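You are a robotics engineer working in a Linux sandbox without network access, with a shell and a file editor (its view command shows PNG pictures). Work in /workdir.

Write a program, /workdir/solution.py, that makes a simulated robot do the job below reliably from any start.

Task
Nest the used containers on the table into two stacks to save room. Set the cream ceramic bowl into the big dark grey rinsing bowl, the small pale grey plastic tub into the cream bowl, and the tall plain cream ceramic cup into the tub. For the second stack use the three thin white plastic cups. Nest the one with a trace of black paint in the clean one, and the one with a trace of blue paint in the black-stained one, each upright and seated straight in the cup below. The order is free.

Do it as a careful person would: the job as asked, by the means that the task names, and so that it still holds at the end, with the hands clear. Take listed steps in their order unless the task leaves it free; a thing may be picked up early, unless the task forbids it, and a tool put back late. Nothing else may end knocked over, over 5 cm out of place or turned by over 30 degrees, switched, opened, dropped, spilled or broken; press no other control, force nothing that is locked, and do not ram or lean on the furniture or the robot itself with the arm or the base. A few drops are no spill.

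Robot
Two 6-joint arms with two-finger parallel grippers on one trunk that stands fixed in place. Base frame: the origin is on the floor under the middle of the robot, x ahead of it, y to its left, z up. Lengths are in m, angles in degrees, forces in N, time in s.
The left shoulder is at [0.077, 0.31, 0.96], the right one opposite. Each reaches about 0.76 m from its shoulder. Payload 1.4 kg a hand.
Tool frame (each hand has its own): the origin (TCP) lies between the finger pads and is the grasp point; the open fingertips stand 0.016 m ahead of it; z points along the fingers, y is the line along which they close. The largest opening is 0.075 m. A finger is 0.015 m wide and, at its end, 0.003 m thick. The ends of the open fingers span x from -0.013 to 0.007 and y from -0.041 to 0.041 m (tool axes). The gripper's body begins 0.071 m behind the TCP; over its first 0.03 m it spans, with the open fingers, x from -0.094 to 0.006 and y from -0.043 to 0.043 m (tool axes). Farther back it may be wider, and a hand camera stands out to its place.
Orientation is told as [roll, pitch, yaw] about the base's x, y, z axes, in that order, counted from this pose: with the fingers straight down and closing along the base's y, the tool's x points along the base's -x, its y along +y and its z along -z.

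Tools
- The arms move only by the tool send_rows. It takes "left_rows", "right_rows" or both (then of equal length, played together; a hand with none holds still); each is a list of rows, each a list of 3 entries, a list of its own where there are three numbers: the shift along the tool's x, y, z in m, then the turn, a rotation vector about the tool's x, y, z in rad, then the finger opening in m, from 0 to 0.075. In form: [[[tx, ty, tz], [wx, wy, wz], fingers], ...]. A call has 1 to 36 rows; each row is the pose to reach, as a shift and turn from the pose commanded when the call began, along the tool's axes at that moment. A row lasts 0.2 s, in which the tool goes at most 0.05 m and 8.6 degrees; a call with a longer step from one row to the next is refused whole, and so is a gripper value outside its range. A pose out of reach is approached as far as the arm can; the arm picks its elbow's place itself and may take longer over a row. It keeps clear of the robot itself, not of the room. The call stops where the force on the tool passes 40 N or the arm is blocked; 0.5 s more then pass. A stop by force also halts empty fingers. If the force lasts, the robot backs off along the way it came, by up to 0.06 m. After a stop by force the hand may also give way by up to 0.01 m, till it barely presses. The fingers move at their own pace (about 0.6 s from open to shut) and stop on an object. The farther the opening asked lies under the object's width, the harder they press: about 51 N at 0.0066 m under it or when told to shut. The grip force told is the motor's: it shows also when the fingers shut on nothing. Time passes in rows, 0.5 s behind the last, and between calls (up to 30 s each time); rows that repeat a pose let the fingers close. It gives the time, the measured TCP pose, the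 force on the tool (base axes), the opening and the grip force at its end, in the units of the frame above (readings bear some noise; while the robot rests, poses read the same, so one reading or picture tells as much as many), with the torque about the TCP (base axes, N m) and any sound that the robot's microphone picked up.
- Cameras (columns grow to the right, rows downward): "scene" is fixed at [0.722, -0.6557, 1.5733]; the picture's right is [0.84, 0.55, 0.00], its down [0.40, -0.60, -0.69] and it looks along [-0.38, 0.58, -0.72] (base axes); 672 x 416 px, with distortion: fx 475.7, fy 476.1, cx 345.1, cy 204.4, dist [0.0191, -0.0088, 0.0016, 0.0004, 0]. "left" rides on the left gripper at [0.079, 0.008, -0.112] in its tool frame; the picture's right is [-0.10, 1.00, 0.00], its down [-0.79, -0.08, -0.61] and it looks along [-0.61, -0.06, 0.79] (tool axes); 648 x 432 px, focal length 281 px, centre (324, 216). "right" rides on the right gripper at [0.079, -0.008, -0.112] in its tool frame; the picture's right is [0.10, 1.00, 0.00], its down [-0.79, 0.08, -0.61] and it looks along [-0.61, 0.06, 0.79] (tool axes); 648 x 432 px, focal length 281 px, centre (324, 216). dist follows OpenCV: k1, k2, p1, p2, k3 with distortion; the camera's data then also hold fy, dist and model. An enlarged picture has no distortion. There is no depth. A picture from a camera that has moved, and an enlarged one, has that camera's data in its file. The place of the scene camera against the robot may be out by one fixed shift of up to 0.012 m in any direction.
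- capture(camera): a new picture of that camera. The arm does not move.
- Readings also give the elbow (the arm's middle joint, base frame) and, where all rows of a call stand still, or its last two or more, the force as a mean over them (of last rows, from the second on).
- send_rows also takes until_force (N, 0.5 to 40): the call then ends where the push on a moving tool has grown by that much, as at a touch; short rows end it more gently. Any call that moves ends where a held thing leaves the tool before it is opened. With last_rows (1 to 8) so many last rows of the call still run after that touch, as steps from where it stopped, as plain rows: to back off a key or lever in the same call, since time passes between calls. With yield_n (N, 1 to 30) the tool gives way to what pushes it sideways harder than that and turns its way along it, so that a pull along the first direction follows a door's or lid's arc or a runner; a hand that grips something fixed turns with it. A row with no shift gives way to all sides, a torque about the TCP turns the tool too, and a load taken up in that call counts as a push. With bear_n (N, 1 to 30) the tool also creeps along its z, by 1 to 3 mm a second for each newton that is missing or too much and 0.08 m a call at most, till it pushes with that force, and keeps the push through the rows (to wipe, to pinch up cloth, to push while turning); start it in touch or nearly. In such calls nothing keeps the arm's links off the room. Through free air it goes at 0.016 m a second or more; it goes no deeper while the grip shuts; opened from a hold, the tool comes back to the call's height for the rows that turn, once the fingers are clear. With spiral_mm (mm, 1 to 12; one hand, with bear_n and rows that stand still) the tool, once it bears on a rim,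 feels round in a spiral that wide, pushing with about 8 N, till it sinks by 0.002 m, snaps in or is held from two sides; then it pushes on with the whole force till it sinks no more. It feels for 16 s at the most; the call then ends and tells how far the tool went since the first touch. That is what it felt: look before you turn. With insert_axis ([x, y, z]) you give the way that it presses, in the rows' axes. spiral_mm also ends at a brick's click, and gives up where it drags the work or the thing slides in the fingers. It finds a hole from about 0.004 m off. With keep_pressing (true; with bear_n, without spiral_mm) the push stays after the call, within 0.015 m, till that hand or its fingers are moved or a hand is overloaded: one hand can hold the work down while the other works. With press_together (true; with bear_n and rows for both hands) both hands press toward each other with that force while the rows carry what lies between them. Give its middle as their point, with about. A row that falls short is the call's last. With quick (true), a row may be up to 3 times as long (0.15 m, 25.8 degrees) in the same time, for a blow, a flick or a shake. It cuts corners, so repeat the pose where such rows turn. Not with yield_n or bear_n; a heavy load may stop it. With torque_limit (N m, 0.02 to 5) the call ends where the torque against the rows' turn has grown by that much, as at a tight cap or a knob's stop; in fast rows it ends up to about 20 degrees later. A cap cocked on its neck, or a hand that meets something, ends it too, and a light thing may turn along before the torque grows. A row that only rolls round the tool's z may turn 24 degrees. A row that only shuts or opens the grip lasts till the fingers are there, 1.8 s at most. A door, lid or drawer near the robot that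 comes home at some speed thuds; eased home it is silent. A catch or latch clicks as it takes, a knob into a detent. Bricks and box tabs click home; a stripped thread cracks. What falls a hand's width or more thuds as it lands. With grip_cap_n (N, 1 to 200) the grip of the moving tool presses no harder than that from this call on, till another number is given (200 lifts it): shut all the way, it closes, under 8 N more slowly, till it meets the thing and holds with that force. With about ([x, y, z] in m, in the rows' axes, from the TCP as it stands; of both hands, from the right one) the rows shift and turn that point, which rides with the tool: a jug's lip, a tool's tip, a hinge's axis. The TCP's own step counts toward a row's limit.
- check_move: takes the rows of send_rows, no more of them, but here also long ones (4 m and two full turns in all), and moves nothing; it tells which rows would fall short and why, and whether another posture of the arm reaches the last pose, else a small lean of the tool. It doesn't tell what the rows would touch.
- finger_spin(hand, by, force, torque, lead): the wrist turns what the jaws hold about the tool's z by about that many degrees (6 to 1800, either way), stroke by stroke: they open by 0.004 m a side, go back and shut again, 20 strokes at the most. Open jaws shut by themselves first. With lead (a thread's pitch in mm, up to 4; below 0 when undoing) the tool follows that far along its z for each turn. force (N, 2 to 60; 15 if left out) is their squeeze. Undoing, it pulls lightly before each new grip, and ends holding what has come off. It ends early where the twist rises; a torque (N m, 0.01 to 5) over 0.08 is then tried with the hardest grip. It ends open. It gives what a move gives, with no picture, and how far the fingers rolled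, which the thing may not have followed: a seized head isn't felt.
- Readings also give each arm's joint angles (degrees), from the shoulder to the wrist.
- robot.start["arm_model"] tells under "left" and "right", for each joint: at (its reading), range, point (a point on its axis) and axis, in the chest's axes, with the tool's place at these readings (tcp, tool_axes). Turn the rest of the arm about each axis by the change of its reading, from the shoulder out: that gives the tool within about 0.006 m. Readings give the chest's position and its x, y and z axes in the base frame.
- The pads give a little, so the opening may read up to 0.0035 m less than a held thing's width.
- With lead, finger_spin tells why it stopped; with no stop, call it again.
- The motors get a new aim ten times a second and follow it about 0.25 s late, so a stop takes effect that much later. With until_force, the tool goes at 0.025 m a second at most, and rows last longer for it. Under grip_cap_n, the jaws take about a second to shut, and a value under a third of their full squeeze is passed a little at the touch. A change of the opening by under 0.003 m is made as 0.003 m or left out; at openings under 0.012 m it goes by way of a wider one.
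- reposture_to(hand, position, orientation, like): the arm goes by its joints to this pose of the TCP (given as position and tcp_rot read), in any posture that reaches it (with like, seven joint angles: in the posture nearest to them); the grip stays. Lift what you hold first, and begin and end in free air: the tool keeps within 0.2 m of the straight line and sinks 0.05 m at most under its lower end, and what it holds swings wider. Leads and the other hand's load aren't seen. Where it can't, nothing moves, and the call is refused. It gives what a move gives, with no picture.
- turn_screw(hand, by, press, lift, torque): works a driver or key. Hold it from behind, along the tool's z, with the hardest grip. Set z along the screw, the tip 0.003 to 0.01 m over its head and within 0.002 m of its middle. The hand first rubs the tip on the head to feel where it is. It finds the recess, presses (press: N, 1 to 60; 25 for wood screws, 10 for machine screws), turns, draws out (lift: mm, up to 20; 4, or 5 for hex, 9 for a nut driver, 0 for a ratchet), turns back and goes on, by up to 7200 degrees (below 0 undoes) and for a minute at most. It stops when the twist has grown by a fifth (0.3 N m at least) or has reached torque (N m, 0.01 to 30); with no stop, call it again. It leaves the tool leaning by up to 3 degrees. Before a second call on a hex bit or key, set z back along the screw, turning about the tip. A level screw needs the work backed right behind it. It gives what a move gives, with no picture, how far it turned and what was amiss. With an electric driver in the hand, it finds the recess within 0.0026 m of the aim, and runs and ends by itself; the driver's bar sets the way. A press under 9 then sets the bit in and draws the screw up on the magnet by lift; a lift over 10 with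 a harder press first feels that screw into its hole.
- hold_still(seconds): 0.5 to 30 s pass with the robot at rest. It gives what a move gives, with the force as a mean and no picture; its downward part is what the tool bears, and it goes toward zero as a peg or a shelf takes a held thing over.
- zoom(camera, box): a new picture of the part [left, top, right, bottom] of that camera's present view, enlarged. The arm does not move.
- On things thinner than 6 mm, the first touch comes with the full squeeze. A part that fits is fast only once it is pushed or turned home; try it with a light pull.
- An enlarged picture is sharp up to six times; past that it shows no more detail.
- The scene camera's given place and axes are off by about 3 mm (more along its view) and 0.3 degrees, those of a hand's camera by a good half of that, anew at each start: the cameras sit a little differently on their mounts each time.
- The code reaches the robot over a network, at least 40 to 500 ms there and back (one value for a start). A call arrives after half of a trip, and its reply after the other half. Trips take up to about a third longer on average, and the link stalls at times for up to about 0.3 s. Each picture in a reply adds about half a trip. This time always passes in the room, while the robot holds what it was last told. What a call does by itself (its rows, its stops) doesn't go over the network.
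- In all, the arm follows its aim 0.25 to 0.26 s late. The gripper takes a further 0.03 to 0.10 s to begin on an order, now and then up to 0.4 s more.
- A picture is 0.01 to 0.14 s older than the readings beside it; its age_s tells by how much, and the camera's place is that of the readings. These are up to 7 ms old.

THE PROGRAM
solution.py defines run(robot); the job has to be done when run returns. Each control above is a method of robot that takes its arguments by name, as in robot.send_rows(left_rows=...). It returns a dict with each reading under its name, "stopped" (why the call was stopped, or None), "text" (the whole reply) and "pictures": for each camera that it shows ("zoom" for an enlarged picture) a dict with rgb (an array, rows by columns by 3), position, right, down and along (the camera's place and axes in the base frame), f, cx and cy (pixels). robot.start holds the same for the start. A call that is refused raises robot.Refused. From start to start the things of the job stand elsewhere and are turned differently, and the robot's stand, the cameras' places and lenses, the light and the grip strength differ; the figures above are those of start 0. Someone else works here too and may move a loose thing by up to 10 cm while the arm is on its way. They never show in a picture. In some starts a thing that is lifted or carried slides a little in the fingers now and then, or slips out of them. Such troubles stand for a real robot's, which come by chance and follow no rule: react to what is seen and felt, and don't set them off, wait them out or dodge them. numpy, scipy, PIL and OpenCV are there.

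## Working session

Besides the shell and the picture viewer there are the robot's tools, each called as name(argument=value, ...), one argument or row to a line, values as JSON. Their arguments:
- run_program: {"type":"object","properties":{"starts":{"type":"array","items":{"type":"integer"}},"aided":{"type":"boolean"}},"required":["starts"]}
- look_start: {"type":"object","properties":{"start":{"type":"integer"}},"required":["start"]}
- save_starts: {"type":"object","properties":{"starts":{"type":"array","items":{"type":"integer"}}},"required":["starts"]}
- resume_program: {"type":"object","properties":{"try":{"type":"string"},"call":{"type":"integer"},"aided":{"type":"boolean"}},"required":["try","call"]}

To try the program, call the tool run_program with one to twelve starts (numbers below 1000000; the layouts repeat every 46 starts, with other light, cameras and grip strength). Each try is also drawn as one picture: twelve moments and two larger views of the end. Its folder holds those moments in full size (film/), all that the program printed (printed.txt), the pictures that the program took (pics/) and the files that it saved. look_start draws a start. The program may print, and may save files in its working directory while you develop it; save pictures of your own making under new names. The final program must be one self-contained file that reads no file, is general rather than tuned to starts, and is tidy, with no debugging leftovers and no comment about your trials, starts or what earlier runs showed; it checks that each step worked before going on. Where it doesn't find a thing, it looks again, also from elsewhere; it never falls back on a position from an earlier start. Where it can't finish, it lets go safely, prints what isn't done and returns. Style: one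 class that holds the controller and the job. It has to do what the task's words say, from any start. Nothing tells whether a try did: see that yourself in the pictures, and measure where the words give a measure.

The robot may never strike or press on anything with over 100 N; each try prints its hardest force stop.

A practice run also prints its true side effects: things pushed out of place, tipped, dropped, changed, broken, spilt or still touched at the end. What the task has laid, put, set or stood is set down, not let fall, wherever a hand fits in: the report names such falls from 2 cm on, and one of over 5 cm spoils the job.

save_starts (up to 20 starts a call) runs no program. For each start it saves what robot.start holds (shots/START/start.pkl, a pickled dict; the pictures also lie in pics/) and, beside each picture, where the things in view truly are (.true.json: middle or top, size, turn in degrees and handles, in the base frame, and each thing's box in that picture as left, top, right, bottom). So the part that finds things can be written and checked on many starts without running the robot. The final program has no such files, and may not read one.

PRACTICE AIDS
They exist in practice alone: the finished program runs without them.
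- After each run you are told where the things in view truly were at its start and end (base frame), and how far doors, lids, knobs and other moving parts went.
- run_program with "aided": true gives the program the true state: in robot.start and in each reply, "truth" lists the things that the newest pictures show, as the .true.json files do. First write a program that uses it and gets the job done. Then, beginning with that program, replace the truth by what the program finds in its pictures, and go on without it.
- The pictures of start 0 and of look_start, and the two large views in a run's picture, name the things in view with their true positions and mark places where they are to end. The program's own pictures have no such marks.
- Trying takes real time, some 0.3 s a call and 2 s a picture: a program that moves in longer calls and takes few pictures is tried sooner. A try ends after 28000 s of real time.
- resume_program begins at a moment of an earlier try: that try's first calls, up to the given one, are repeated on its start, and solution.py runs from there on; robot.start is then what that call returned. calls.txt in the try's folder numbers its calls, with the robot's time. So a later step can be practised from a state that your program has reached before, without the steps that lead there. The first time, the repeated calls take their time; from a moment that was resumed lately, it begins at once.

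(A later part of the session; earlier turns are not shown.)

```bash
cd /workdir && cat src/f_job.py
```

```text
    # ------------------------------------------------------------------------------------------- planning

    def risk(self, arm, tools, opening, things):
        """The cost of tool poses: strain on the arm, and nearness of the gripper to things and to the table."""
        cost = strain(arm.links, self.as_read(arm, tools))
        able = np.isfinite(cost)
        housing, fingers = apply(tools[able], HOUSING), apply(tools[able], both_fingers(opening))
        cost[able] += 4 * shortfall(clearance(housing, things) - 0.008, 0.027) \
            + 6 * shortfall(housing[..., 2].min(-1) - TABLE - 0.008, 0.045) \
            + 2 * shortfall(clearance(fingers, things) - 0.0005, 0.012)
        return cost

    @staticmethod
    def spun(pose, count=72):
        """A container's pose, turned about its own axis in even steps."""
        return pose @ frame(np.zeros(3), turn(np.outer(np.linspace(0, 2 * np.pi, count, endpoint=False), UP)))

    @staticmethod
    def seat(thing, host):
        """The pose of a thing that stands in its host."""
        return frame(foot_of(host) + host.pose[:3, 2] * thing.shape.seat + UP * thing.shape.height)

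    def is_seated(self, thing, host):
        miss = apply(inverse(host.pose), foot_of(thing)) + UP * (host.shape.height - thing.shape.seat)
        aside, lean = (0.004, 4.0) if thing.kind == "cup" else (0.015, 8.0)
        return np.linalg.norm(miss[:2]) < aside and abs(miss[2]) < 0.008 and lean_of(thing.pose) < lean

    def pick_costs(self, arm, thing, hold, width):
        tools, others = self.spun(thing.pose) @ hold, self.standing_things(thing)
        cost = self.risk(arm, tools, width + APPROACH_GAP, others)
        able = np.isfinite(cost)
        hovers = self.within_reach(arm, shifted(tools[able], 0.05 * thing.pose[:3, 2] - 0.06 * tools[able, :3, 2]))
        cost[able] += 0.3 * self.risk(arm, hovers, width + APPROACH_GAP, others)
        return tools, cost

    def place_costs(self, arm, thing, pose, hold, width):
        tools = self.spun(pose) @ hold
        cost = self.risk(arm, tools, width + RELEASE_GAPS[-1], self.standing_things(thing))
        return tools, cost + 0.5 * strain(arm.links, self.as_read(arm, shifted(tools, 0.07 * UP)))

    def plan(self, thing, pose, styles=((1.0, 0),)):
        """The best pinch that serves to lift a thing and, if a pose is given, to set it down there.

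        A style is a share of the full depth and a skew.
        """
        best = Record(cost=np.inf)
        for (share, skew), arm, tilt, side in product(styles, self.arms, TILTS, (-1, 1)):
            cost = ((tilt - 20) / 30) ** 2 + 0.2 * arm.parked + 5 * (1 - share) ** 2 + (skew / 25) ** 2
            if cost < best.cost:
                hold, width = pinch(thing.shape, side, tilt, share * thing.shape.pinch, skew)
                tools, picks = self.pick_costs(arm, thing, hold, width)
                cost += picks.min()
            if cost < best.cost and pose is not None:
                cost += self.place_costs(arm, thing, pose, hold, width)[1].min()
            if cost < best.cost:
                best = Record(cost=cost, arm=arm, width=width, tilt=tilt, side=side, style=(share, skew),
                              hold=inverse(thing.pose) @ tools[picks.argmin()])
        return best

    # --------------------------------------------------------------------------------- picking and placing

    def grasp(self, plan, thing):
        """Bring the fingers round a thing's wall and shut them."""
        arm, depth = plan.arm, thing.shape.pinch

        def goal(out, back=0.0):
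            tool = thing.pose @ plan.hold
            return self.within_reach(arm, shifted(tool, out * up_the_wall(thing, tool) - back * tool[:3, 2]))

        arm.opening = plan.width + APPROACH_GAP
        self.travel(arm, goal(depth + 0.03, 0.06))
        self.confirm(arm, thing)
        self.follow(arm, [goal(depth + 0.016)], CAREFUL)
        self.settle(arm, goal(depth + 0.012), 0.003)
        self.confirm(arm, thing)
        self.follow(arm, [goal(depth / 2)], GENTLE)
        self.follow(arm, [goal(0.0)], GENTLE)
        self.settle(arm, goal(0.0), 0.002, 1)
        self.confirm(arm, thing)
        self.note("grasp", arm, (inverse(goal(0.0)) @ self.tool(arm))[:3, 3])
        self.open_to(arm, 0.0)
        if not EMPTY_WIDTH < self.width(arm) < plan.width + 0.012:
            self.open_to(arm, plan.width + APPROACH_GAP)
            raise Setback(f"the fingers didn't get hold of the {thing.name}")
        # Shutting draws the wall to the middle between the fingers.
        arm.load, arm.grip, arm.origin = thing, inverse(self.tool(arm)) @ thing.pose, thing.pose
        arm.grip[1, 3] = inverse(plan.hold)[1, 3]
        thing.host = None
        self.note_load_change(arm)

    @staticmethod
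    def note_load_change(arm):
        """A change of load bends the arm anew."""
        arm.doubt[:6, :6] += np.diag(np.radians([0.05, 0.15, 0.2, 0.6, 0.6, 0.4]) ** 2)

    def carrying_poses(self, arm, pose):
        """Chooses how to turn the load for setting it down; gives the tool's pose as a function of the load's place."""
        tools, costs = self.place_costs(arm, arm.load, pose, inverse(arm.grip), self.width(arm))
        if np.isinf(costs.min()):
            return None
        chosen = tools[costs.argmin(), :3, :3]

        def tool_for(place):
            axes = chosen @ arm.grip[:3, :3]
            lean = np.cross(axes[:, 2], UP)
            return frame(place, turn(unit(lean) * np.arcsin(np.linalg.norm(lean))) @ axes) @ inverse(arm.grip)

        return tool_for

    def place(self, arm, host):
        """Set the load into its host."""
        thing = arm.load
        tool_for = self.carrying_poses(arm, self.seat(thing, host))
        if tool_for is None:
            self.put_down(arm)
            raise Setback(f"the {thing.name} can't be set into the {host.name} as it is held")

        def goal(rise):
            return self.within_reach(arm, tool_for(self.seat(thing, host)[:3, 3] + rise * UP))

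        def miss():
            return foot_of(thing) - apply(self.seat(thing, host), -UP * thing.shape.height)

        depth = host.shape.height - thing.shape.seat
        if goal(0.0)[2, 2] > -np.cos(np.radians(38)):
            self.travel(arm, self.stand_back(arm, goal(depth + 0.028)))
            self.confirm(arm, host)
        self.travel(arm, goal(depth + 0.028))
        self.confirm(arm, host)
        for rise in (0.02, 0.012):
            self.follow(arm, [goal(depth + rise)], GENTLE)
        self.confirm(arm, host)
        for _ in range(6):
            self.follow(arm, [goal(depth + 0.005)], GENTLE)
            if np.linalg.norm(miss()[:2]) < (0.001 if thing.kind == "cup" else 0.002):
                break
        self.note("entry", arm, miss())
        for rise in np.linspace(depth - 0.004, 0.008, int(depth / 0.012) + 1):
            self.follow(arm, [goal(rise)], GENTLE)
            self.note("down", arm, miss() - rise * UP)
            if miss()[2] - rise > 0.009:
                raise Setback(f"the {thing.name} catches on the {host.name}")
        self.confirm(arm, host)
        self.touch_down(arm, self.seat(thing, host)[2, 3])
        self.let_go(arm)
        thing.host = host
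        self.inspect(thing, self.look(arm))

    def note(self, *what):
        pass

    def touch_down(self, arm, height):
        """Lower the load in short steps till it stands, with its rim at about this height."""
        stalls, left = 0, arm.load.pose[2, 3] - height
        while left > -0.004 and stalls < (1 if left < 0.003 else 3):
            before = left
            self.follow(arm, [shifted(self.tool(arm), -0.003 * UP)], GENTLE)
            left = arm.load.pose[2, 3] - height
            stalls = stalls + 1 if before - left < 0.0018 else 0
            self.note("touch", arm, [before - left, left])

    def let_go(self, arm):
        """Open as far as there is room, and draw the fingers off along the wall."""
        thing, tool, width = arm.load, self.tool(arm), self.width(arm)
        others = self.standing_things()
        gap = next((gap for gap in RELEASE_GAPS if clearance(apply(tool, both_fingers(width + gap)), others) > 0.003),
                   RELEASE_GAPS[-1])
        arm.load = None
        self.open_to(arm, width + gap)
        self.note_load_change(arm)
        clear = self.within_reach(arm, shifted(tool, (thing.shape.pinch + 0.02) * up_the_wall(thing, tool)))
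        self.follow(arm, [clear], GENTLE)
        self.follow(arm, [shifted(clear, 0.005 * UP - 0.06 * clear[:3, 2])], CAREFUL)

    def free_spot(self, arm, thing, wanted):
        """A pose on the bare table, as near as may be to a wanted place, where the arm can set a thing down."""
        form, others = thing.shape, self.standing_things(thing)
        steps = box_points(*[np.arange(-0.15, 0.151, 0.015)] * 2, [0.0])
        poses = frame(np.r_[wanted[:2], TABLE + form.height] + steps[np.argsort(np.linalg.norm(steps, axis=1))])
        for pose in poses:
            spot = body(thing.kind, pose)
            if all(apart(spot, other) > form.radius + other.shape.radius + 0.025 for other in others) \
                    and np.linalg.norm((pose[:3, 3] - arm.links.foot)[:2]) < 0.66 \
                    and looks_bare(self.whole_scene, spot, self.things):
                return pose
        return None

    def put_down(self, arm):
        """Set the load back on the table."""
        thing = arm.load
        pose = self.free_spot(arm, thing, arm.origin[:3, 3])
        pose = stood_up(arm.origin, thing.shape, arm.origin[:3, 3] + UP) if pose is None else pose
        tool_for = self.carrying_poses(arm, pose) or (lambda place: shifted(self.tool(arm), place - thing.pose[:3, 3]))
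        self.travel(arm, self.within_reach(arm, tool_for(pose[:3, 3] + 0.04 * UP)))
        self.look(arm)
        for rise in (0.02, 0.008):
            self.follow(arm, [self.within_reach(arm, tool_for(pose[:3, 3] + rise * UP))], GENTLE)
        self.touch_down(arm, pose[2, 3])
        self.let_go(arm)
        thing.pose = stood_up(thing.pose, thing.shape, thing.pose[:3, 3] + UP)
        self.confirm(arm, thing)

    def fetch(self, plan, thing):
        """Draw a thing that stands too far off for a good grip nearer, just over the table."""
        arm = plan.arm
        self.grasp(plan, thing)
        tool = self.tool(arm)
        wanted = thing.pose[:3, 3] - 0.09 * posture(arm.links, tool).outward
        ways = np.array([thing.pose[:3, 3] + turn(UP * np.radians(angle)) @ (wanted - thing.pose[:3, 3]) * share
                         for share in (1.0, 0.75, 0.5) for angle in (0, 20, -20, 40, -40)]) - thing.pose[:3, 3]
        points = np.concatenate([HOUSING, apply(arm.grip, skin(thing.shape))])
        gaps = np.min([clearance(apply(shifted(tool, share * ways), points), self.standing_things())
                       for share in (0.5, 1.0)], 0)
        way = ways[np.argmax(np.minimum(gaps, 0.025))]
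        self.follow(arm, [shifted(tool, 0.2 * way + 0.008 * UP), shifted(tool, way + 0.008 * UP)], GENTLE)
        self.touch_down(arm, TABLE + thing.shape.height)
        self.let_go(arm)
        thing.pose = stood_up(thing.pose, thing.shape, thing.pose[:3, 3] + UP)
        self.confirm(arm, thing)

    # -------------------------------------------------------------------------------------------- the job

    def inspect(self, thing, view):
        """Check that a thing sits in its host, from more sides where in doubt; if it doesn't, it is to be set anew."""
        seen = False
        for around in (None, 0, 35):
            if around is not None:
                view = self.look_at(thing.pose[:3, 3], distance=0.22, steepest=35, around=around)
            if view and self.measure(view, thing, doubt_of(0.004, [4, 4, 0.1])):
                seen = True
                self.note("seat", self.arms[0], np.r_[apply(inverse(thing.host.pose), foot_of(thing)) + UP * thing.host.shape.height, lean_of(thing.pose) / 1000, view.measure_result.support / 10])
                if self.is_seated(thing, thing.host):
                    return
        if not seen:
            self.give_up_place(thing, "isn't where it was set")
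        thing.host = None
        raise Setback(f"the {thing.name} doesn't sit straight")

    def name_cups(self):
        """Tell the plastic cups apart by what lies on their floors."""
        cups = [thing for thing in self.things if thing.kind == "cup"]
        for steepest in (25, 15):
            paints = [cup.paint for cup in cups]
            for cup in cups:
                cup.paint = cup.paint if paints.count(cup.paint) == 1 else None
            for cup in cups:
                view = None if cup.paint else self.look_at(cup.pose[:3, 3], steepest=steepest)
                for other in cups:
                    if view and other.paint is None and self.check_place(view, other):
                        other.paint = paint_in(view, other, self.things)
        unseen = {"clean", "black", "blue"} - {cup.paint for cup in cups}
        for cup in cups:
            if cup.paint is None and len(unseen) == 1:
                cup.paint = unseen.pop()
            cup.name = f"{cup.paint} cup" if cup.paint else "cup"

    def advance(self, thing, host):
        """Do the next step toward having a thing in its host."""
        for arm in self.arms:
            if arm.load is thing:
                return self.place(arm, host)
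            if arm.load:
                return self.put_down(arm)
        plan = self.plan(thing, self.seat(thing, host))
        direct = plan.cost < 7
        if not direct:
            nearer = self.plan(thing, None, list(product((1.0, 0.7, 0.5), (0, 15, 30, 45))))
            direct = nearer.cost > plan.cost - 2
            plan = plan if direct else nearer
        if np.isinf(plan.cost):
            raise Setback(f"the {thing.name} is out of reach")
        if not plan.arm.tied:
            self.tie(plan.arm)
        elif direct:
            self.grasp(plan, thing)
            self.rise(plan.arm, 0.035)
            self.look(plan.arm)
        else:
            self.fetch(plan, thing)
        return None

    def recover(self):
        """After a setback: take the hands straight up, out of what they may be in."""
        for arm in self.arms:
            if not arm.parked:
                lowest = foot_of(arm.load)[2] if arm.load else self.tool(arm)[2, 3] - 0.02
                tops = [t.pose[2, 3] for t in self.standing_things() + sum(self.lost, [])
                        if np.linalg.norm((t.pose - self.tool(arm))[:2, 3]) < t.shape.radius + 0.1]
                wanted = max(tops, default=TABLE) + 0.025 - lowest
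                if wanted > 0.005:
                    self.rise(arm, wanted)

    def open_steps(self):
        """The steps that are still to do, as names of a thing and its host."""
        named = {thing.name: thing for thing in self.things}
        return [(guest, host) for guest, host in JOB
                if guest not in named or host not in named or named[guest].host is not named[host]]

    def final_check(self):
        for arm in self.arms:
            self.park(arm)
        for thing in self.standing_things():
            if thing.host and self.stack_of(thing) == [thing]:
                view = self.close_up_of(thing.host)
                if not (view and self.check_place(view, thing)):
                    view = self.look_at(thing.pose[:3, 3])
                    if view and self.check_place(view, thing) is False:
                        self.give_up_place(self.base_of(thing), "is no longer where it was")
                self.inspect(thing, view)

    def run(self):
        self.survey()
        failures = Counter()
        while sum(failures.values()) < 25:
            step = None
            try:
                if self.lost and not self.searched:
                    self.find_lost()
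                if any(thing.name == "cup" for thing in self.things) and not failures["naming"]:
                    self.name_cups()
                named, steps = {thing.name: thing for thing in self.things}, self.open_steps()
                step = next(((guest, host) for guest, host in steps if guest in named and host in named
                             and failures[guest, host] < 6 and all(host != other for other, _ in steps)), None)
                if step is None:
                    self.final_check()
                    break
                self.advance(named[step[0]], named[step[1]])
            except (Setback, self.robot.Refused) as trouble:
                print(f"Setback: {trouble}.")
                failures[step] += 1
                self.recover()
        for arm in self.arms:
            if arm.load:
                self.put_down(arm)
            if not arm.parked:
                self.park(arm)
        for guest, host in self.open_steps():
            print(f"Not done: the {guest} isn't in the {host}.")


def run(robot):
    Nester(robot).run()
```

```bash
cd /workdir && cat src/b_vision.py
```

```text
# ------------------------------------------------------------------------------------------------ vision

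BINS = 12
FEWEST_MARKS = 14


def make_view(picture):
    """A picture with its camera, made ready for looking for edges."""
    rgb = picture["rgb"].astype(np.float32)
    axes, _, back = np.linalg.svd(np.column_stack([picture[k] for k in ("right", "down", "along")]))
    smooth = cv2.GaussianBlur(rgb, (0, 0), 0.9)
    gx = cv2.Sobel(smooth, cv2.CV_32F, 1, 0, scale=1 / 8)
    gy = cv2.Sobel(smooth, cv2.CV_32F, 0, 1, scale=1 / 8)
    grain = float(np.percentile(np.sqrt((gx ** 2 + gy ** 2).mean(2)), 35))
    return Record(rgb=rgb, smooth=smooth, gx=gx, gy=gy, faint=max(0.6, 2.0 * grain),
                  pose=frame(picture["position"], axes @ back), dist=picture.get("dist"),
                  focal=np.array([picture["f"], picture.get("fy", picture["f"])]),
                  centre=np.array([picture["cx"], picture["cy"]]) - 0.5,
                  size=np.array(rgb.shape[1::-1]), clear=np.ones(rgb.shape[:2], np.uint8), fields={})


def project(view, points):
    local = (points - view.pose[:3, 3]) @ view.pose[:3, :3]
    xy = local[..., :2] / np.maximum(local[..., 2:], 1e-3)
    if view.dist is not None:
        k1, k2, p1, p2, k3 = view.dist
        x, y = xy[..., 0], xy[..., 1]
        r2 = np.minimum(x * x + y * y, 1.5)
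        gain = 1 + r2 * (k1 + r2 * (k2 + r2 * k3))
        xy = np.stack([x * gain + 2 * p1 * x * y + p2 * (r2 + 2 * x * x),
                       y * gain + p1 * (r2 + 2 * y * y) + 2 * p2 * x * y], -1)
    return xy * view.focal + view.centre


def in_sight(view, pixels):
    """Which pixels lie in the picture and aren't covered by the robot."""
    at = np.rint(np.clip(pixels, -1, view.size)).astype(int)
    inside = np.all((at >= 2) & (at < view.size - 2), -1)
    at = np.clip(at, 0, view.size - 1)
    return inside & (view.clear[at[..., 1], at[..., 0]] > 0)


def sample(image, pixels):
    flat = pixels.reshape(len(pixels), -1, 2).astype(np.float32)
    values = cv2.remap(image, flat, None, cv2.INTER_LINEAR, borderMode=cv2.BORDER_REPLICATE)
    return values.reshape(pixels.shape[:-1] + image.shape[2:])


def hidden_by(thing, eye, points):
    """Which points lie behind the wall or the floor of a container."""
    form = thing.shape
    to_local = inverse(thing.pose)
    start, ends = apply(to_local, eye), apply(to_local, points)
    rays = ends - start
    rise = np.where(np.abs(rays[:, 2]) < 1e-6, 1e-6, rays[:, 2])
    share = np.sort(np.clip((np.array([0.0, -form.height])[:, None] - start[2]) / rise, 0, 1), 0)
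    steps = share[0] + np.linspace(0, 1, 14)[:, None] * (share[1] - share[0])
    way = start + steps[..., None] * rays
    off = np.hypot(way[..., 0], way[..., 1] / form.oval) - wall_radius(form, way[..., 2])
    through_wall = (off.min(0) < 0.001) & (off.max(0) > form.inner - form.radius - 0.001)
    through_floor = (off.min(0) < 0) & (np.minimum(start[2], ends[:, 2]) < -form.height)
    return (share[1] > share[0]) & (through_wall | through_floor)


def outline(thing, eye, others=(), count=64):
    """Points and tangents of the edges that a container shows to an eye, and which of them are rim."""
    form = thing.shape
    local_eye = apply(inverse(thing.pose), eye)
    rim = ring(form, form.radius, 0.0, count)
    points, tangents, on_rim = [], [], []

    def add_ring(circle, keep):
        points.append(circle[keep])
        tangents.append((np.roll(circle, -1, 0) - np.roll(circle, 1, 0))[keep])
        on_rim.append(np.ones(len(points[-1]), bool))

    from_above = local_eye[2] > 0.08 * np.linalg.norm(local_eye)
    everywhere = np.ones(count, bool)
    if from_above:
        add_ring(ring(form, form.inner, 0.0, count), everywhere)
    if form.oval < 1:
        add_ring(rim, everywhere)
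    else:
        mesh = np.concatenate([ring(form, r, z, count) for r, z in form.wall])
        ahead = unit(mesh.mean(0) - local_eye)
        across = np.linalg.svd(ahead[None])[2][1:]
        rays = mesh - local_eye
        flat = (rays @ across.T) / np.maximum(rays @ ahead, 1e-3)[:, None]
        hull = cv2.convexHull(flat.astype(np.float32) * 1000, returnPoints=False).ravel()
        add_ring(rim, everywhere if from_above else np.isin(np.arange(count), hull))
        after = np.roll(hull, -1)
        length = np.linalg.norm(flat[after] - flat[hull], axis=1)
        spacing = length.sum() / (1.3 * count)
        length[(hull < count) & (after < count)] = 0
        run = np.cumsum(length)
        marks = np.arange(spacing / 2, run[-1], spacing)
        edge = np.searchsorted(run, marks)
        chord = mesh[after[edge]] - mesh[hull[edge]]
        points.append(mesh[after[edge]] - chord * ((run[edge] - marks) / length[edge])[:, None])
        tangents.append(chord)
        on_rim.append(np.zeros(len(marks), bool))
    points = apply(thing.pose, np.concatenate(points))
    tangents = unit(np.concatenate(tangents)) @ thing.pose[:3, :3].T
    keep = np.ones(len(points), bool)
    for other in others:
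        if other is not thing:
            keep &= ~hidden_by(other, eye, points)
    return points[keep], tangents[keep], np.concatenate(on_rim)[keep]


def edge_field(view, spread):
    """For each direction, how clear an edge that runs that way lies within some pixels of each pixel."""
    if spread not in view.fields:
        xx, xy, yy = ((a * b).mean(2) for a, b in ((view.gx, view.gx), (view.gx, view.gy), (view.gy, view.gy)))
        energy = xx + yy + 1e-9
        strength = energy / (energy + view.faint ** 2) * view.clear
        kernel = cv2.getStructuringElement(cv2.MORPH_ELLIPSE, (2 * spread + 1, 2 * spread + 1))
        layers = []
        for angle in np.arange(BINS) * np.pi / BINS:
            c, s = np.float32(np.cos(angle)), np.float32(np.sin(angle))
            share = (xx * s * s - 2 * xy * s * c + yy * c * c) / energy
            layers.append(cv2.dilate(strength * share ** 6, kernel))
        layers = np.array(layers)
        view.fields[spread] = layers - 0.6 * np.roll(layers, BINS // 2, 0)
    return view.fields[spread]


def sweep(view, points, tangents, moves, spread):
    """How well the picture shows these edges after each of the rigid moves."""
    field = edge_field(view, spread)
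    scores = []
    for part in np.array_split(moves, 1 + len(moves) // 1000):
        pixels = project(view, apply(part, points))
        heading = project(view, apply(part, points + 0.001 * tangents)) - pixels
        way = np.rint(np.arctan2(heading[..., 1], heading[..., 0]) * BINS / np.pi).astype(int) % BINS
        seen = in_sight(view, pixels)
        at = np.rint(np.clip(pixels, 0, view.size - 1)).astype(int)
        total = (field[way, at[..., 1], at[..., 0]] * seen).sum(1)
        scores.append(total / np.maximum(seen.sum(1), 0.7 * len(points)))
    return np.concatenate(scores)


def edges_in_sight(view, things, others, count=64):
    parts = [outline(thing, view.pose[:3, 3], list(others) + list(things), count) for thing in things]
    points, tangents, on_rim = (np.concatenate(column) for column in zip(*parts))
    seen = in_sight(view, project(view, points))
    return points[seen], tangents[seen], on_rim[seen]


def edge_marks(view, things, others, reach):
    """For each outline point in sight: its pixel normal and the edge strength along that normal."""
    points, tangents, on_rim = edges_in_sight(view, things, others)
    if len(points) < FEWEST_MARKS:
        return None
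    pixels = project(view, points)
    along = unit(project(view, points + 0.0005 * tangents) - pixels)
    normal = along[:, ::-1] * [1, -1]
    offsets = np.arange(-reach, reach + 0.01, 0.5)
    line = pixels[:, None] + offsets[:, None] * normal[:, None]
    patch = line[:, :, None] + np.array([-2.0, 0.0, 2.0])[:, None] * along[:, None, None]
    gx, gy = sample(view.gx, patch).mean(2), sample(view.gy, patch).mean(2)
    across = ((gx * normal[:, :1, None] + gy * normal[:, 1:, None]) ** 2).mean(2)
    askew = ((gx * along[:, :1, None] + gy * along[:, 1:, None]) ** 2).mean(2)
    peak = np.ones_like(across, bool)
    peak[:, 1:-1] = (across[:, 1:-1] >= across[:, :-2]) & (across[:, 1:-1] > across[:, 2:])
    peak[:, [0, -1]] = False
    strength = across / (across + 6 * askew + view.faint ** 2) * peak * in_sight(view, line)
    return Record(points=points, pixels=pixels, normal=normal, offsets=offsets, strength=strength, on_rim=on_rim)


def doubt_of(shift, degrees):
    """Covariance of a twist, from the spreads along and about the base's axes."""
    return np.diag(np.concatenate([np.ones(3) * shift, np.ones(3) * np.radians(degrees)]) ** 2)


def fit(view, things, others, doubt, pivot, twist, widths):
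    """Move containers as one rigid group till their outlines lie on the picture's edges.

    Gives the move, its twist about the pivot with a covariance, and the support: the share of the
    outline in sight that lies on an edge.
    """
    prior = np.linalg.inv(doubt)
    for width in widths:
        move = motion(twist, pivot)
        marks = edge_marks(view, moved(things, move), others, np.ceil(2.5 * width))
        if marks is None:
            return Record(move=np.eye(4), twist=np.zeros(6), doubt=doubt, support=0.0, rim=0.0, count=0)
        lever = marks.points - pivot - twist[:3]
        nudges = [np.broadcast_to(e, lever.shape) for e in np.eye(3)] + [np.cross(e, lever) for e in np.eye(3)]
        slope = np.stack([((project(view, marks.points + 1e-4 * n) - marks.pixels) * marks.normal).sum(1) / 1e-4
                          for n in nudges], 1)
        step = np.zeros(6)
        for _ in range(6):
            near = marks.strength * np.exp(-0.5 * ((marks.offsets - (slope @ step)[:, None]) / width) ** 2)
            total = near.sum(1)
            aim = (near * marks.offsets).sum(1) / (total + 1e-9)
            weight = total / (total + 0.3) / (3 * width ** 2)
            normal = (slope.T * weight) @ slope + prior
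            step = np.linalg.solve(normal, slope.T @ (weight * aim) - prior @ twist)
        twist = twist + step
    hit = near.max(1)
    return Record(move=motion(twist, pivot), twist=twist, doubt=np.linalg.inv(normal), support=hit.mean(),
                  rim=hit[marks.on_rim].mean() if marks.on_rim.any() else 0.0, count=len(hit))


def locate(view, things, others, doubt, pivot=None):
    """Like fit, but first searches all over the range that the doubt allows."""
    pivot = things[0].pose[:3, 3] if pivot is None else pivot
    others = [other for other in others if other not in things]
    points, tangents, _ = edges_in_sight(view, things, others, 40 if len(things) < 3 else 24)
    starts, fine = [np.zeros(6)], max(1.0, view.focal[0] / 2000)
    if len(points) >= FEWEST_MARKS / 2:
        dice = np.random.default_rng(0)
        root = np.linalg.cholesky(doubt)
        draws = dice.standard_normal((1500, 6))
        strays = project(view, apply(motion(draws[:50] @ root.T, pivot), points)) - project(view, points)
        blur, scale = np.median(np.linalg.norm(strays, axis=-1)), 1.0
        while scale == 1.0 or blur * scale > 3:
            moves = motion(draws @ root.T, pivot)
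            scores = sweep(view, points, tangents, moves, int(np.clip(blur * scale / 4, 1, 12)))
            best = draws[np.argsort(0.004 * (draws ** 2).sum(1) - scores)[:30]]
            scale *= 0.45
            draws = np.concatenate([best, np.repeat(best, 30, 0) + scale * dice.standard_normal((900, 6))])
        starts = best[[0, 4, 12]] @ root.T
    fits = [fit(view, things, others, doubt, pivot, start, fine * np.array([3, 2, 1.5, 1, 1])) for start in starts]
    return max(fits, key=lambda f: f.support - 0.002 * f.twist @ np.linalg.solve(doubt, f.twist))


def standing(kind):
    return body(kind, frame(UP * (TABLE + SHAPES[kind].height)))


def stood_up(pose, form, eye):
    """A pose that was seen from an eye, slid along the line of sight till it stands upright on the table."""
    share = (TABLE + form.height - eye[2]) / (pose[2, 3] - eye[2])
    return frame(eye + share * (pose[:3, 3] - eye), turn(UP * np.arctan2(pose[1, 0], pose[0, 0])))


def candidates(view, stack, count, area, known):
    """The likeliest level moves that bring a stack to where the view shows one like it, the best first."""
    top = stack[-1]
    form, pivot = top.shape, top.pose[:3, 3]
    oval = form.oval < 1
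    step = 0.007 if oval else 0.0035
    xs, ys = (np.arange(low, high, step) for low, high in area)
    grid = box_points(xs, ys, [pivot[2]])
    pixels = project(view, grid)
    seen = np.all((pixels > 0) & (pixels < view.size), 1)
    for other in known:
        seen &= radial(other, grid)[0] > other.shape.radius
    if not seen.any():
        return []
    distance = np.median(np.linalg.norm(grid[seen] - view.pose[:3, 3], axis=1))
    spread = int(np.clip(round(0.6 * step * view.focal[0] / distance), 1, 8))
    circles = [apply(top.pose, ring(form, r, 0.0, 48)[k::2]) for k, r in enumerate((form.radius, form.inner))]
    tangents = unit(np.concatenate([np.roll(c, -1, 0) - np.roll(c, 1, 0) for c in circles]))
    yaws = np.radians(np.arange(0, 180, 15)) if oval else [0.0]
    twists = np.array([np.c_[grid - pivot, np.tile(UP * yaw, (len(grid), 1))] for yaw in yaws])
    scores = np.zeros((len(yaws), len(grid)))
    for row, twist in zip(scores, twists):
        row[seen] = sweep(view, np.concatenate(circles), tangents, motion(twist[seen], pivot), spread)
    chart = scores.max(0).reshape(len(ys), len(xs))
    peaks = np.flatnonzero((chart == maximum_filter(chart, 7)) & (chart > 0.15))
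    found = []
    for k in peaks[np.argsort(-chart.ravel()[peaks])][:3 * count]:
        move = motion(twists[scores[:, k].argmax(), k], pivot)
        result = fit(view, moved(stack, move), known, doubt_of([0.01, 0.01, 0.005], [0.3, 0.3, 15]), grid[k],
                     np.zeros(6), (1.5 * spread, spread, 1, 1))
        guess = Record(stack=stack, move=result.move @ move, support=result.support, place=grid[k] + result.twist[:3])
        if result.count and all(np.linalg.norm((guess.place - other.place)[:2]) > 0.008 for other in found):
            found.append(guess)
    return sorted(found, key=lambda guess: -guess.support)[:count]


def colours_at(view, points, blockers):
    """The picture's colours at those of the points that are in sight."""
    keep = in_sight(view, project(view, points))
    for blocker in blockers:
        keep &= ~hidden_by(blocker, view.pose[:3, 3], points)
    return sample(view.smooth, project(view, points[keep])[None])[0] + 1.0 if keep.any() else np.zeros((0, 3))


def wall_colours(view, thing, others):
    """Colours of the inside of a container's wall, a little under the rim."""
    form = thing.shape
    gap = form.radius - form.inner + 0.002
    points = np.concatenate([ring(form, wall_radius(form, z) - gap, z, 48) for z in (-0.008, -0.014, -0.02)])
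    return colours_at(view, apply(thing.pose, points), [thing, *others])


def has_its_colour(view, thing, others):
    """Whether a container is as plain, as bright and as warm in tone against the table as its kind is."""
    form = thing.shape
    around = np.concatenate([ring(form, form.radius + gap, -form.height, 48) for gap in (0.02, 0.035, 0.05)])
    table, wall = colours_at(view, apply(thing.pose, around), [thing, *others]), wall_colours(view, thing, others)
    if len(table) < 10 or len(wall) < 10:
        return False
    red, green, blue = np.median(wall, 0) / np.median(table, 0)
    warmth, mottle = np.log(red / blue), np.log(wall[:, 0] / wall[:, 2]).std()
    if thing.kind == "basin":
        return green < 0.6
    return mottle < 0.06 and green > 0.5 and (warmth > 0.05 if thing.kind in ("bowl", "mug") else abs(warmth) < 0.08)


def looks_bare(view, spot, others):
    """Whether the table is plain and light where a container is to stand."""
    form = spot.shape
    disc = np.concatenate([ring(form, r, -form.height, 36) for r in np.arange(0.005, form.radius + 0.025, 0.005)])
    colours = colours_at(view, apply(spot.pose, disc), others)
    if len(colours) < 0.7 * len(disc):
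        return False
    usual = np.median(colours, 0)
    return np.abs(colours / usual - 1).max() < 0.12 and usual[1] > 0.7 * np.percentile(view.rgb[..., 1], 90)


def paint_in(view, cup, others):
    """"black", "blue" or "clean" by what lies on a cup's floor; None where too little of it shows."""
    form = cup.shape
    floor = np.concatenate([ring(form, r, 0.004 - form.height, n) for r, n in
                            ((0.024, 48), (0.021, 42), (0.018, 36), (0.014, 28), (0.009, 18))])
    seen, wall = colours_at(view, apply(cup.pose, floor), [cup, *others]), wall_colours(view, cup, others)
    if len(seen) < 8 or len(wall) < 8:
        return None
    red, green, blue = np.median(seen, 0) / np.median(wall, 0)
    if blue > 1.4 * red and blue > 0.4:
        return "blue"
    return "black" if green < 0.45 else "clean" if green > 0.6 and blue < 1.15 * red else None
```

```bash
cd /workdir && cat src/z_dev.py lg.sh joints.py offline_plan.py build.sh; ls runs
```

```text
# ============================================================================================ DEV HARNESS
import pickle, traceback, time, inspect
np.set_printoptions(suppress=True, linewidth=200, precision=1)
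ROLE = {'blank bowl': 'bowl', 'grey rinsing bowl': 'basin', 'shard tub': 'tub', 'blank cup': 'mug',
        'black paint cup': 'black cup', 'mixing cup': 'clean cup', 'blue paint cup': 'blue cup'}


MOVES = []
LOG = open('log.txt', 'w')
_print = print


def say(*a):
    _print(*a, file=LOG)
    LOG.flush()


def print(*a):
    _print(*a)
    say(*a)


class Tap:
    def __init__(self, robot):
        self.robot, self.start, self.Refused, self.calls = robot, robot.start, robot.Refused, 0
        self.truth, self.picture = {}, None

    def __getattr__(self, name):
        def call(**kw):
            self.calls += 1
            reply = getattr(self.robot, name)(**kw)
            for t in reply.get('truth') or []:
                if t['name'] in ROLE and 'size' in t:
                    self.truth[ROLE[t['name']]] = (self.calls, t)
            if reply.get('pictures'):
                self.picture = list(reply['pictures'].values())[0]
            if name == 'send_rows':
                MOVES.append((self.calls, kw, {k: v for k, v in reply.items() if k not in ('pictures', 'truth')}))
                extra = [l for l in reply['text'].split('\n') if any(w in l.lower() for w in ('reach', 'sound', 'heard', 'thud', 'slid', 'left the', 'blocked'))]
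                if reply['stopped'] or extra:
                    say('   !! call', self.calls, reply['stopped'], [e for e in extra if e != reply['stopped']])
            return reply
        return call


class Dev(Nester):
    shots = 0
    log = []
    told = {}

    def note(self, what, arm, values):
        say('       ', 'c%d' % self.robot.calls, what, np.array(values) * 1000, 'F', np.round(self.last[arm.hand + '_force']))

    def regain(self, stack):
        print('  regain c%d' % self.robot.calls, [t.name for t in stack], np.round(stack[0].pose[:3, 3] * 1000), 'lean %.0f' % lean_of(stack[0].pose)) if self.whole_scene is not None and stack[0].name != 'cup' and self.arms[0].tied + self.arms[1].tied else None
        Nester.regain(self, stack)

    def recover(self):
        print('  at c%d t%.0f' % (self.robot.calls, self.last['clock']))
        Nester.recover(self)

    def where(self):
        return next((f.function + ':' + str(f.lineno) for f in inspect.stack()[2:] if f.function not in ('look', 'where', 'confirm', 'look_from')), '')

    def truth_line(self):
        out = []
        for t in self.things:
            if t.name in self.robot.truth and self.robot.truth[t.name][0] == self.robot.calls:
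                x = self.robot.truth[t.name][1]
                now = (x['centre'], x['tilt'])
                if self.told.setdefault(t.name, now) != now:
                    self.told[t.name] = now
                    out.append('%s@%s z%.3f t%d y%d' % (t.name.split()[0], np.array(x['centre'][:2]) * 1000, x['centre'][2] - x['size'][2] / 2, x['tilt'], x['yaw']))
        return ' '.join(out)

    def draw(self, view, label):
        im = np.ascontiguousarray(view.rgb[:, :, ::-1].astype(np.uint8))
        im[view.clear == 0] = (im[view.clear == 0] * 0.8 + np.array([40, 0, 0])).astype(np.uint8)
        for t in self.things:
            p, _, _ = outline(t, view.pose[:3, 3], self.things)
            px = project(view, p)
            for x, y in px[in_sight(view, px)]:
                cv2.circle(im, (int(round(x)), int(round(y))), 1, (0, 0, 255) if t not in [a.load for a in self.arms] else (0, 200, 0), -1)
        cv2.putText(im, label, (4, 425), 0, 0.5, (0, 255, 255), 1)
        cv2.imwrite('v%03d.jpg' % self.robot.calls, im)

    def look(self, arm):
        before = self.tool(arm)
        grip = arm.grip
        state = dict(things=[(t.kind, t.name, t.pose.copy(), t.host and t.host.name) for t in self.things], load=arm.load and arm.load.name, grip=arm.grip, error=arm.error.copy(), doubt=arm.doubt.copy(), seen_at=arm.seen_at, mount=arm.mount, tied=arm.tied)
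        view = Nester.look(self, arm)
        change = twist_between(before, self.tool(arm))
        line = 'c%d t%.0f %s %s sup%.2f/%d d%s %s' % (self.robot.calls, self.last['clock'], arm.hand[0], self.where(), view.result.support, view.result.count, change[:3] * 1000, np.degrees(change[3:]))
        line += ' w%.1f g%.0f F%s' % (self.width(arm) * 1000, self.last[arm.hand + '_grip_force'], np.round(self.last[arm.hand + '_force']))
        if arm.load:
            g = twist_between(grip, arm.grip)
            line += ' | grip%.2f/%d %s %s lean%.1f z%.4f' % (view.grip_result.support, view.grip_result.count, g[:3] * 1000, np.degrees(g[3:]), lean_of(arm.load.pose), arm.load.pose[2, 3] - arm.load.shape.height)
        say(line, self.truth_line())
        self.draw(view, line[:40])
        self.log.append(dict(call=self.robot.calls, hand=arm.hand, picture=self.robot.picture, last={k: v for k, v in self.last.items() if k != 'pictures'}, state=state, truth=dict(self.robot.truth)))
        return view

    def check_place(self, view, thing):
        before = thing.pose
        ok = Nester.check_place(self, view, thing)
        r = view.place_result
        say('     place', thing.name, ok, '%.2f/%d' % (r.support, r.count), twist_between(before, thing.pose)[:3] * 1000)
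        return ok

    def plan(self, thing, host, *a, **k):
        p = Nester.plan(self, thing, host, *a, **k)
        say('PLAN', thing.name, host is not None, np.isfinite(p.cost) and (p.arm.hand, p.tilt, p.side, p.style, round(float(p.cost), 2)))
        return p

    def survey(self):
        Nester.survey(self)
        say('SURVEY dz%.1f' % (self.scene_shift[2] * 1000), [(t.kind, getattr(t, 'paint', None), np.round(t.pose[:2, 3] * 1000).tolist()) for t in self.things])
        self.draw(self.whole_scene, 'survey')


def run(robot):
    dev = Dev(Tap(robot))
    try:
        dev.run()
    except Exception:
        say(traceback.format_exc())
        print('CRASH', traceback.format_exc().split('\n')[-2])
    print('END', [(t.name.split()[0], round(float(lean_of(t.pose)), 1)) for t in dev.things if t.host], 'truth', [(k.split()[0], v[1]['tilt']) for k, v in dev.robot.truth.items() if v[1]['tilt']])
    print('END t%.0f calls %d cpu %.0f' % (dev.last['clock'], dev.robot.calls, time.process_time()))
    pickle.dump(({k: v for k, v in robot.start.items() if k not in ('pictures', 'truth')}, MOVES), open('moves.pkl', 'wb'))
    pickle.dump(dev.log, open('log.pkl', 'wb'))
#!/bin/bash
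# lg.sh run from to
awk -v a=$2 -v b=$3 '{ if (match($0,/c[0-9]+ /)) c=substr($0,RSTART+1,RLENGTH-2)+0; if (c>=a && c<=b) print }' runs/$1/log.txt | sed 's/  */ /g; s/\[ /[/g; s/\. / /g' | cut -c1-${4:-230}
exec(open('/workdir/dev.py').read())
start,M=pickle.load(open('runs/%s/moves.pkl'%sys.argv[1],'rb')); a,b=int(sys.argv[2]),int(sys.argv[3])
np.set_printoptions(precision=1)
cmd={h:rd(start,h) for h in HANDS}; L={h:arm_links(start,h) for h in HANDS}; prev={h:None for h in HANDS}; t=0
for c,kw,r in M:
    h='left' if 'left_rows' in kw else 'right'; rows=kw[h+'_rows']
    cmd[h]=cmd[h]@frame(rows[-1][0],turn(np.array(rows[-1][1])))
    reset='commanded pose is now' in r['text'] or 'out of reach' in r['text']
    if reset: cmd[h]=rd(r,h)
    qc=posture(L[h],cmd[h]); q=posture(L[h],rd(r,h))
    if a<=c<=b and prev[h] is not None:
        print(c,h[0],len(rows),'%.1fs'%(r['clock']-t),'dcmd',qc.angles-prev[h][0],'dq',q.angles-prev[h][1],'lag',qc.angles-q.angles,'F',np.round(r[h+'_force']),'sp%.0f'%(qc.spare*1000),'RESET' if reset else '')
    prev[h]=(qc.angles,q.angles); t=r['clock']
exec(open('/workdir/dev.py').read())
class Fake:
    def __init__(s,d): s.start=d
ROLE={'blank bowl':'bowl','grey rinsing bowl':'basin','shard tub':'tub','blank cup':'mug','black paint cup':'black cup','mixing cup':'clean cup','blue paint cup':'blue cup'}
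f=lambda p:'NONE' if np.isinf(p.cost) else '%s t%d s%d %s c%.1f'%(p.arm.hand[0],p.tilt,p.side,p.style if p.style!=(1,0) else '',p.cost)
for s in (list(map(int,sys.argv[1:])) or starts()):
    d,T=load(s); n=Nester(Fake(d)); B={ROLE[k]:v for k,v in true_bodies(T).items()}; n.things=list(B.values()); n.lost=[]
    out=[]; t0=time.time()
    for g,h in JOB:
        p=n.plan(B[g],n.seat(B[g],B[h]))
        out.append('%s:%s'%(g[:5],f(p)))
        if p.cost>4: out.append('FETCH '+f(n.plan(B[g],None,list(product((1.0, 0.7, 0.5), (0, 15, 30, 45))))))
        B[g].pose=n.seat(B[g],B[h]); B[g].host=B[h]
    print(s,' | '.join(out),round(time.time()-t0,1))
#!/bin/bash
cd /workdir
if [ "$1" = final ]; then cat src/[a-y]_*.py > solution.py; else cat src/[a-z]_*.py > solution.py; fi
python3 -c "import ast;ast.parse(open('solution.py').read())" && wc -l solution.py
002_start0
003_start0
004_start9
005_start4
005_start9
006_start11
006_start12
006_start15
006_start17
006_start2
006_start6
007_start0
008_start0
009_start0
010_start0
011_start1
011_start2
011_start6
011_start7
012_start10
012_start6
012_start8
012_start9
```

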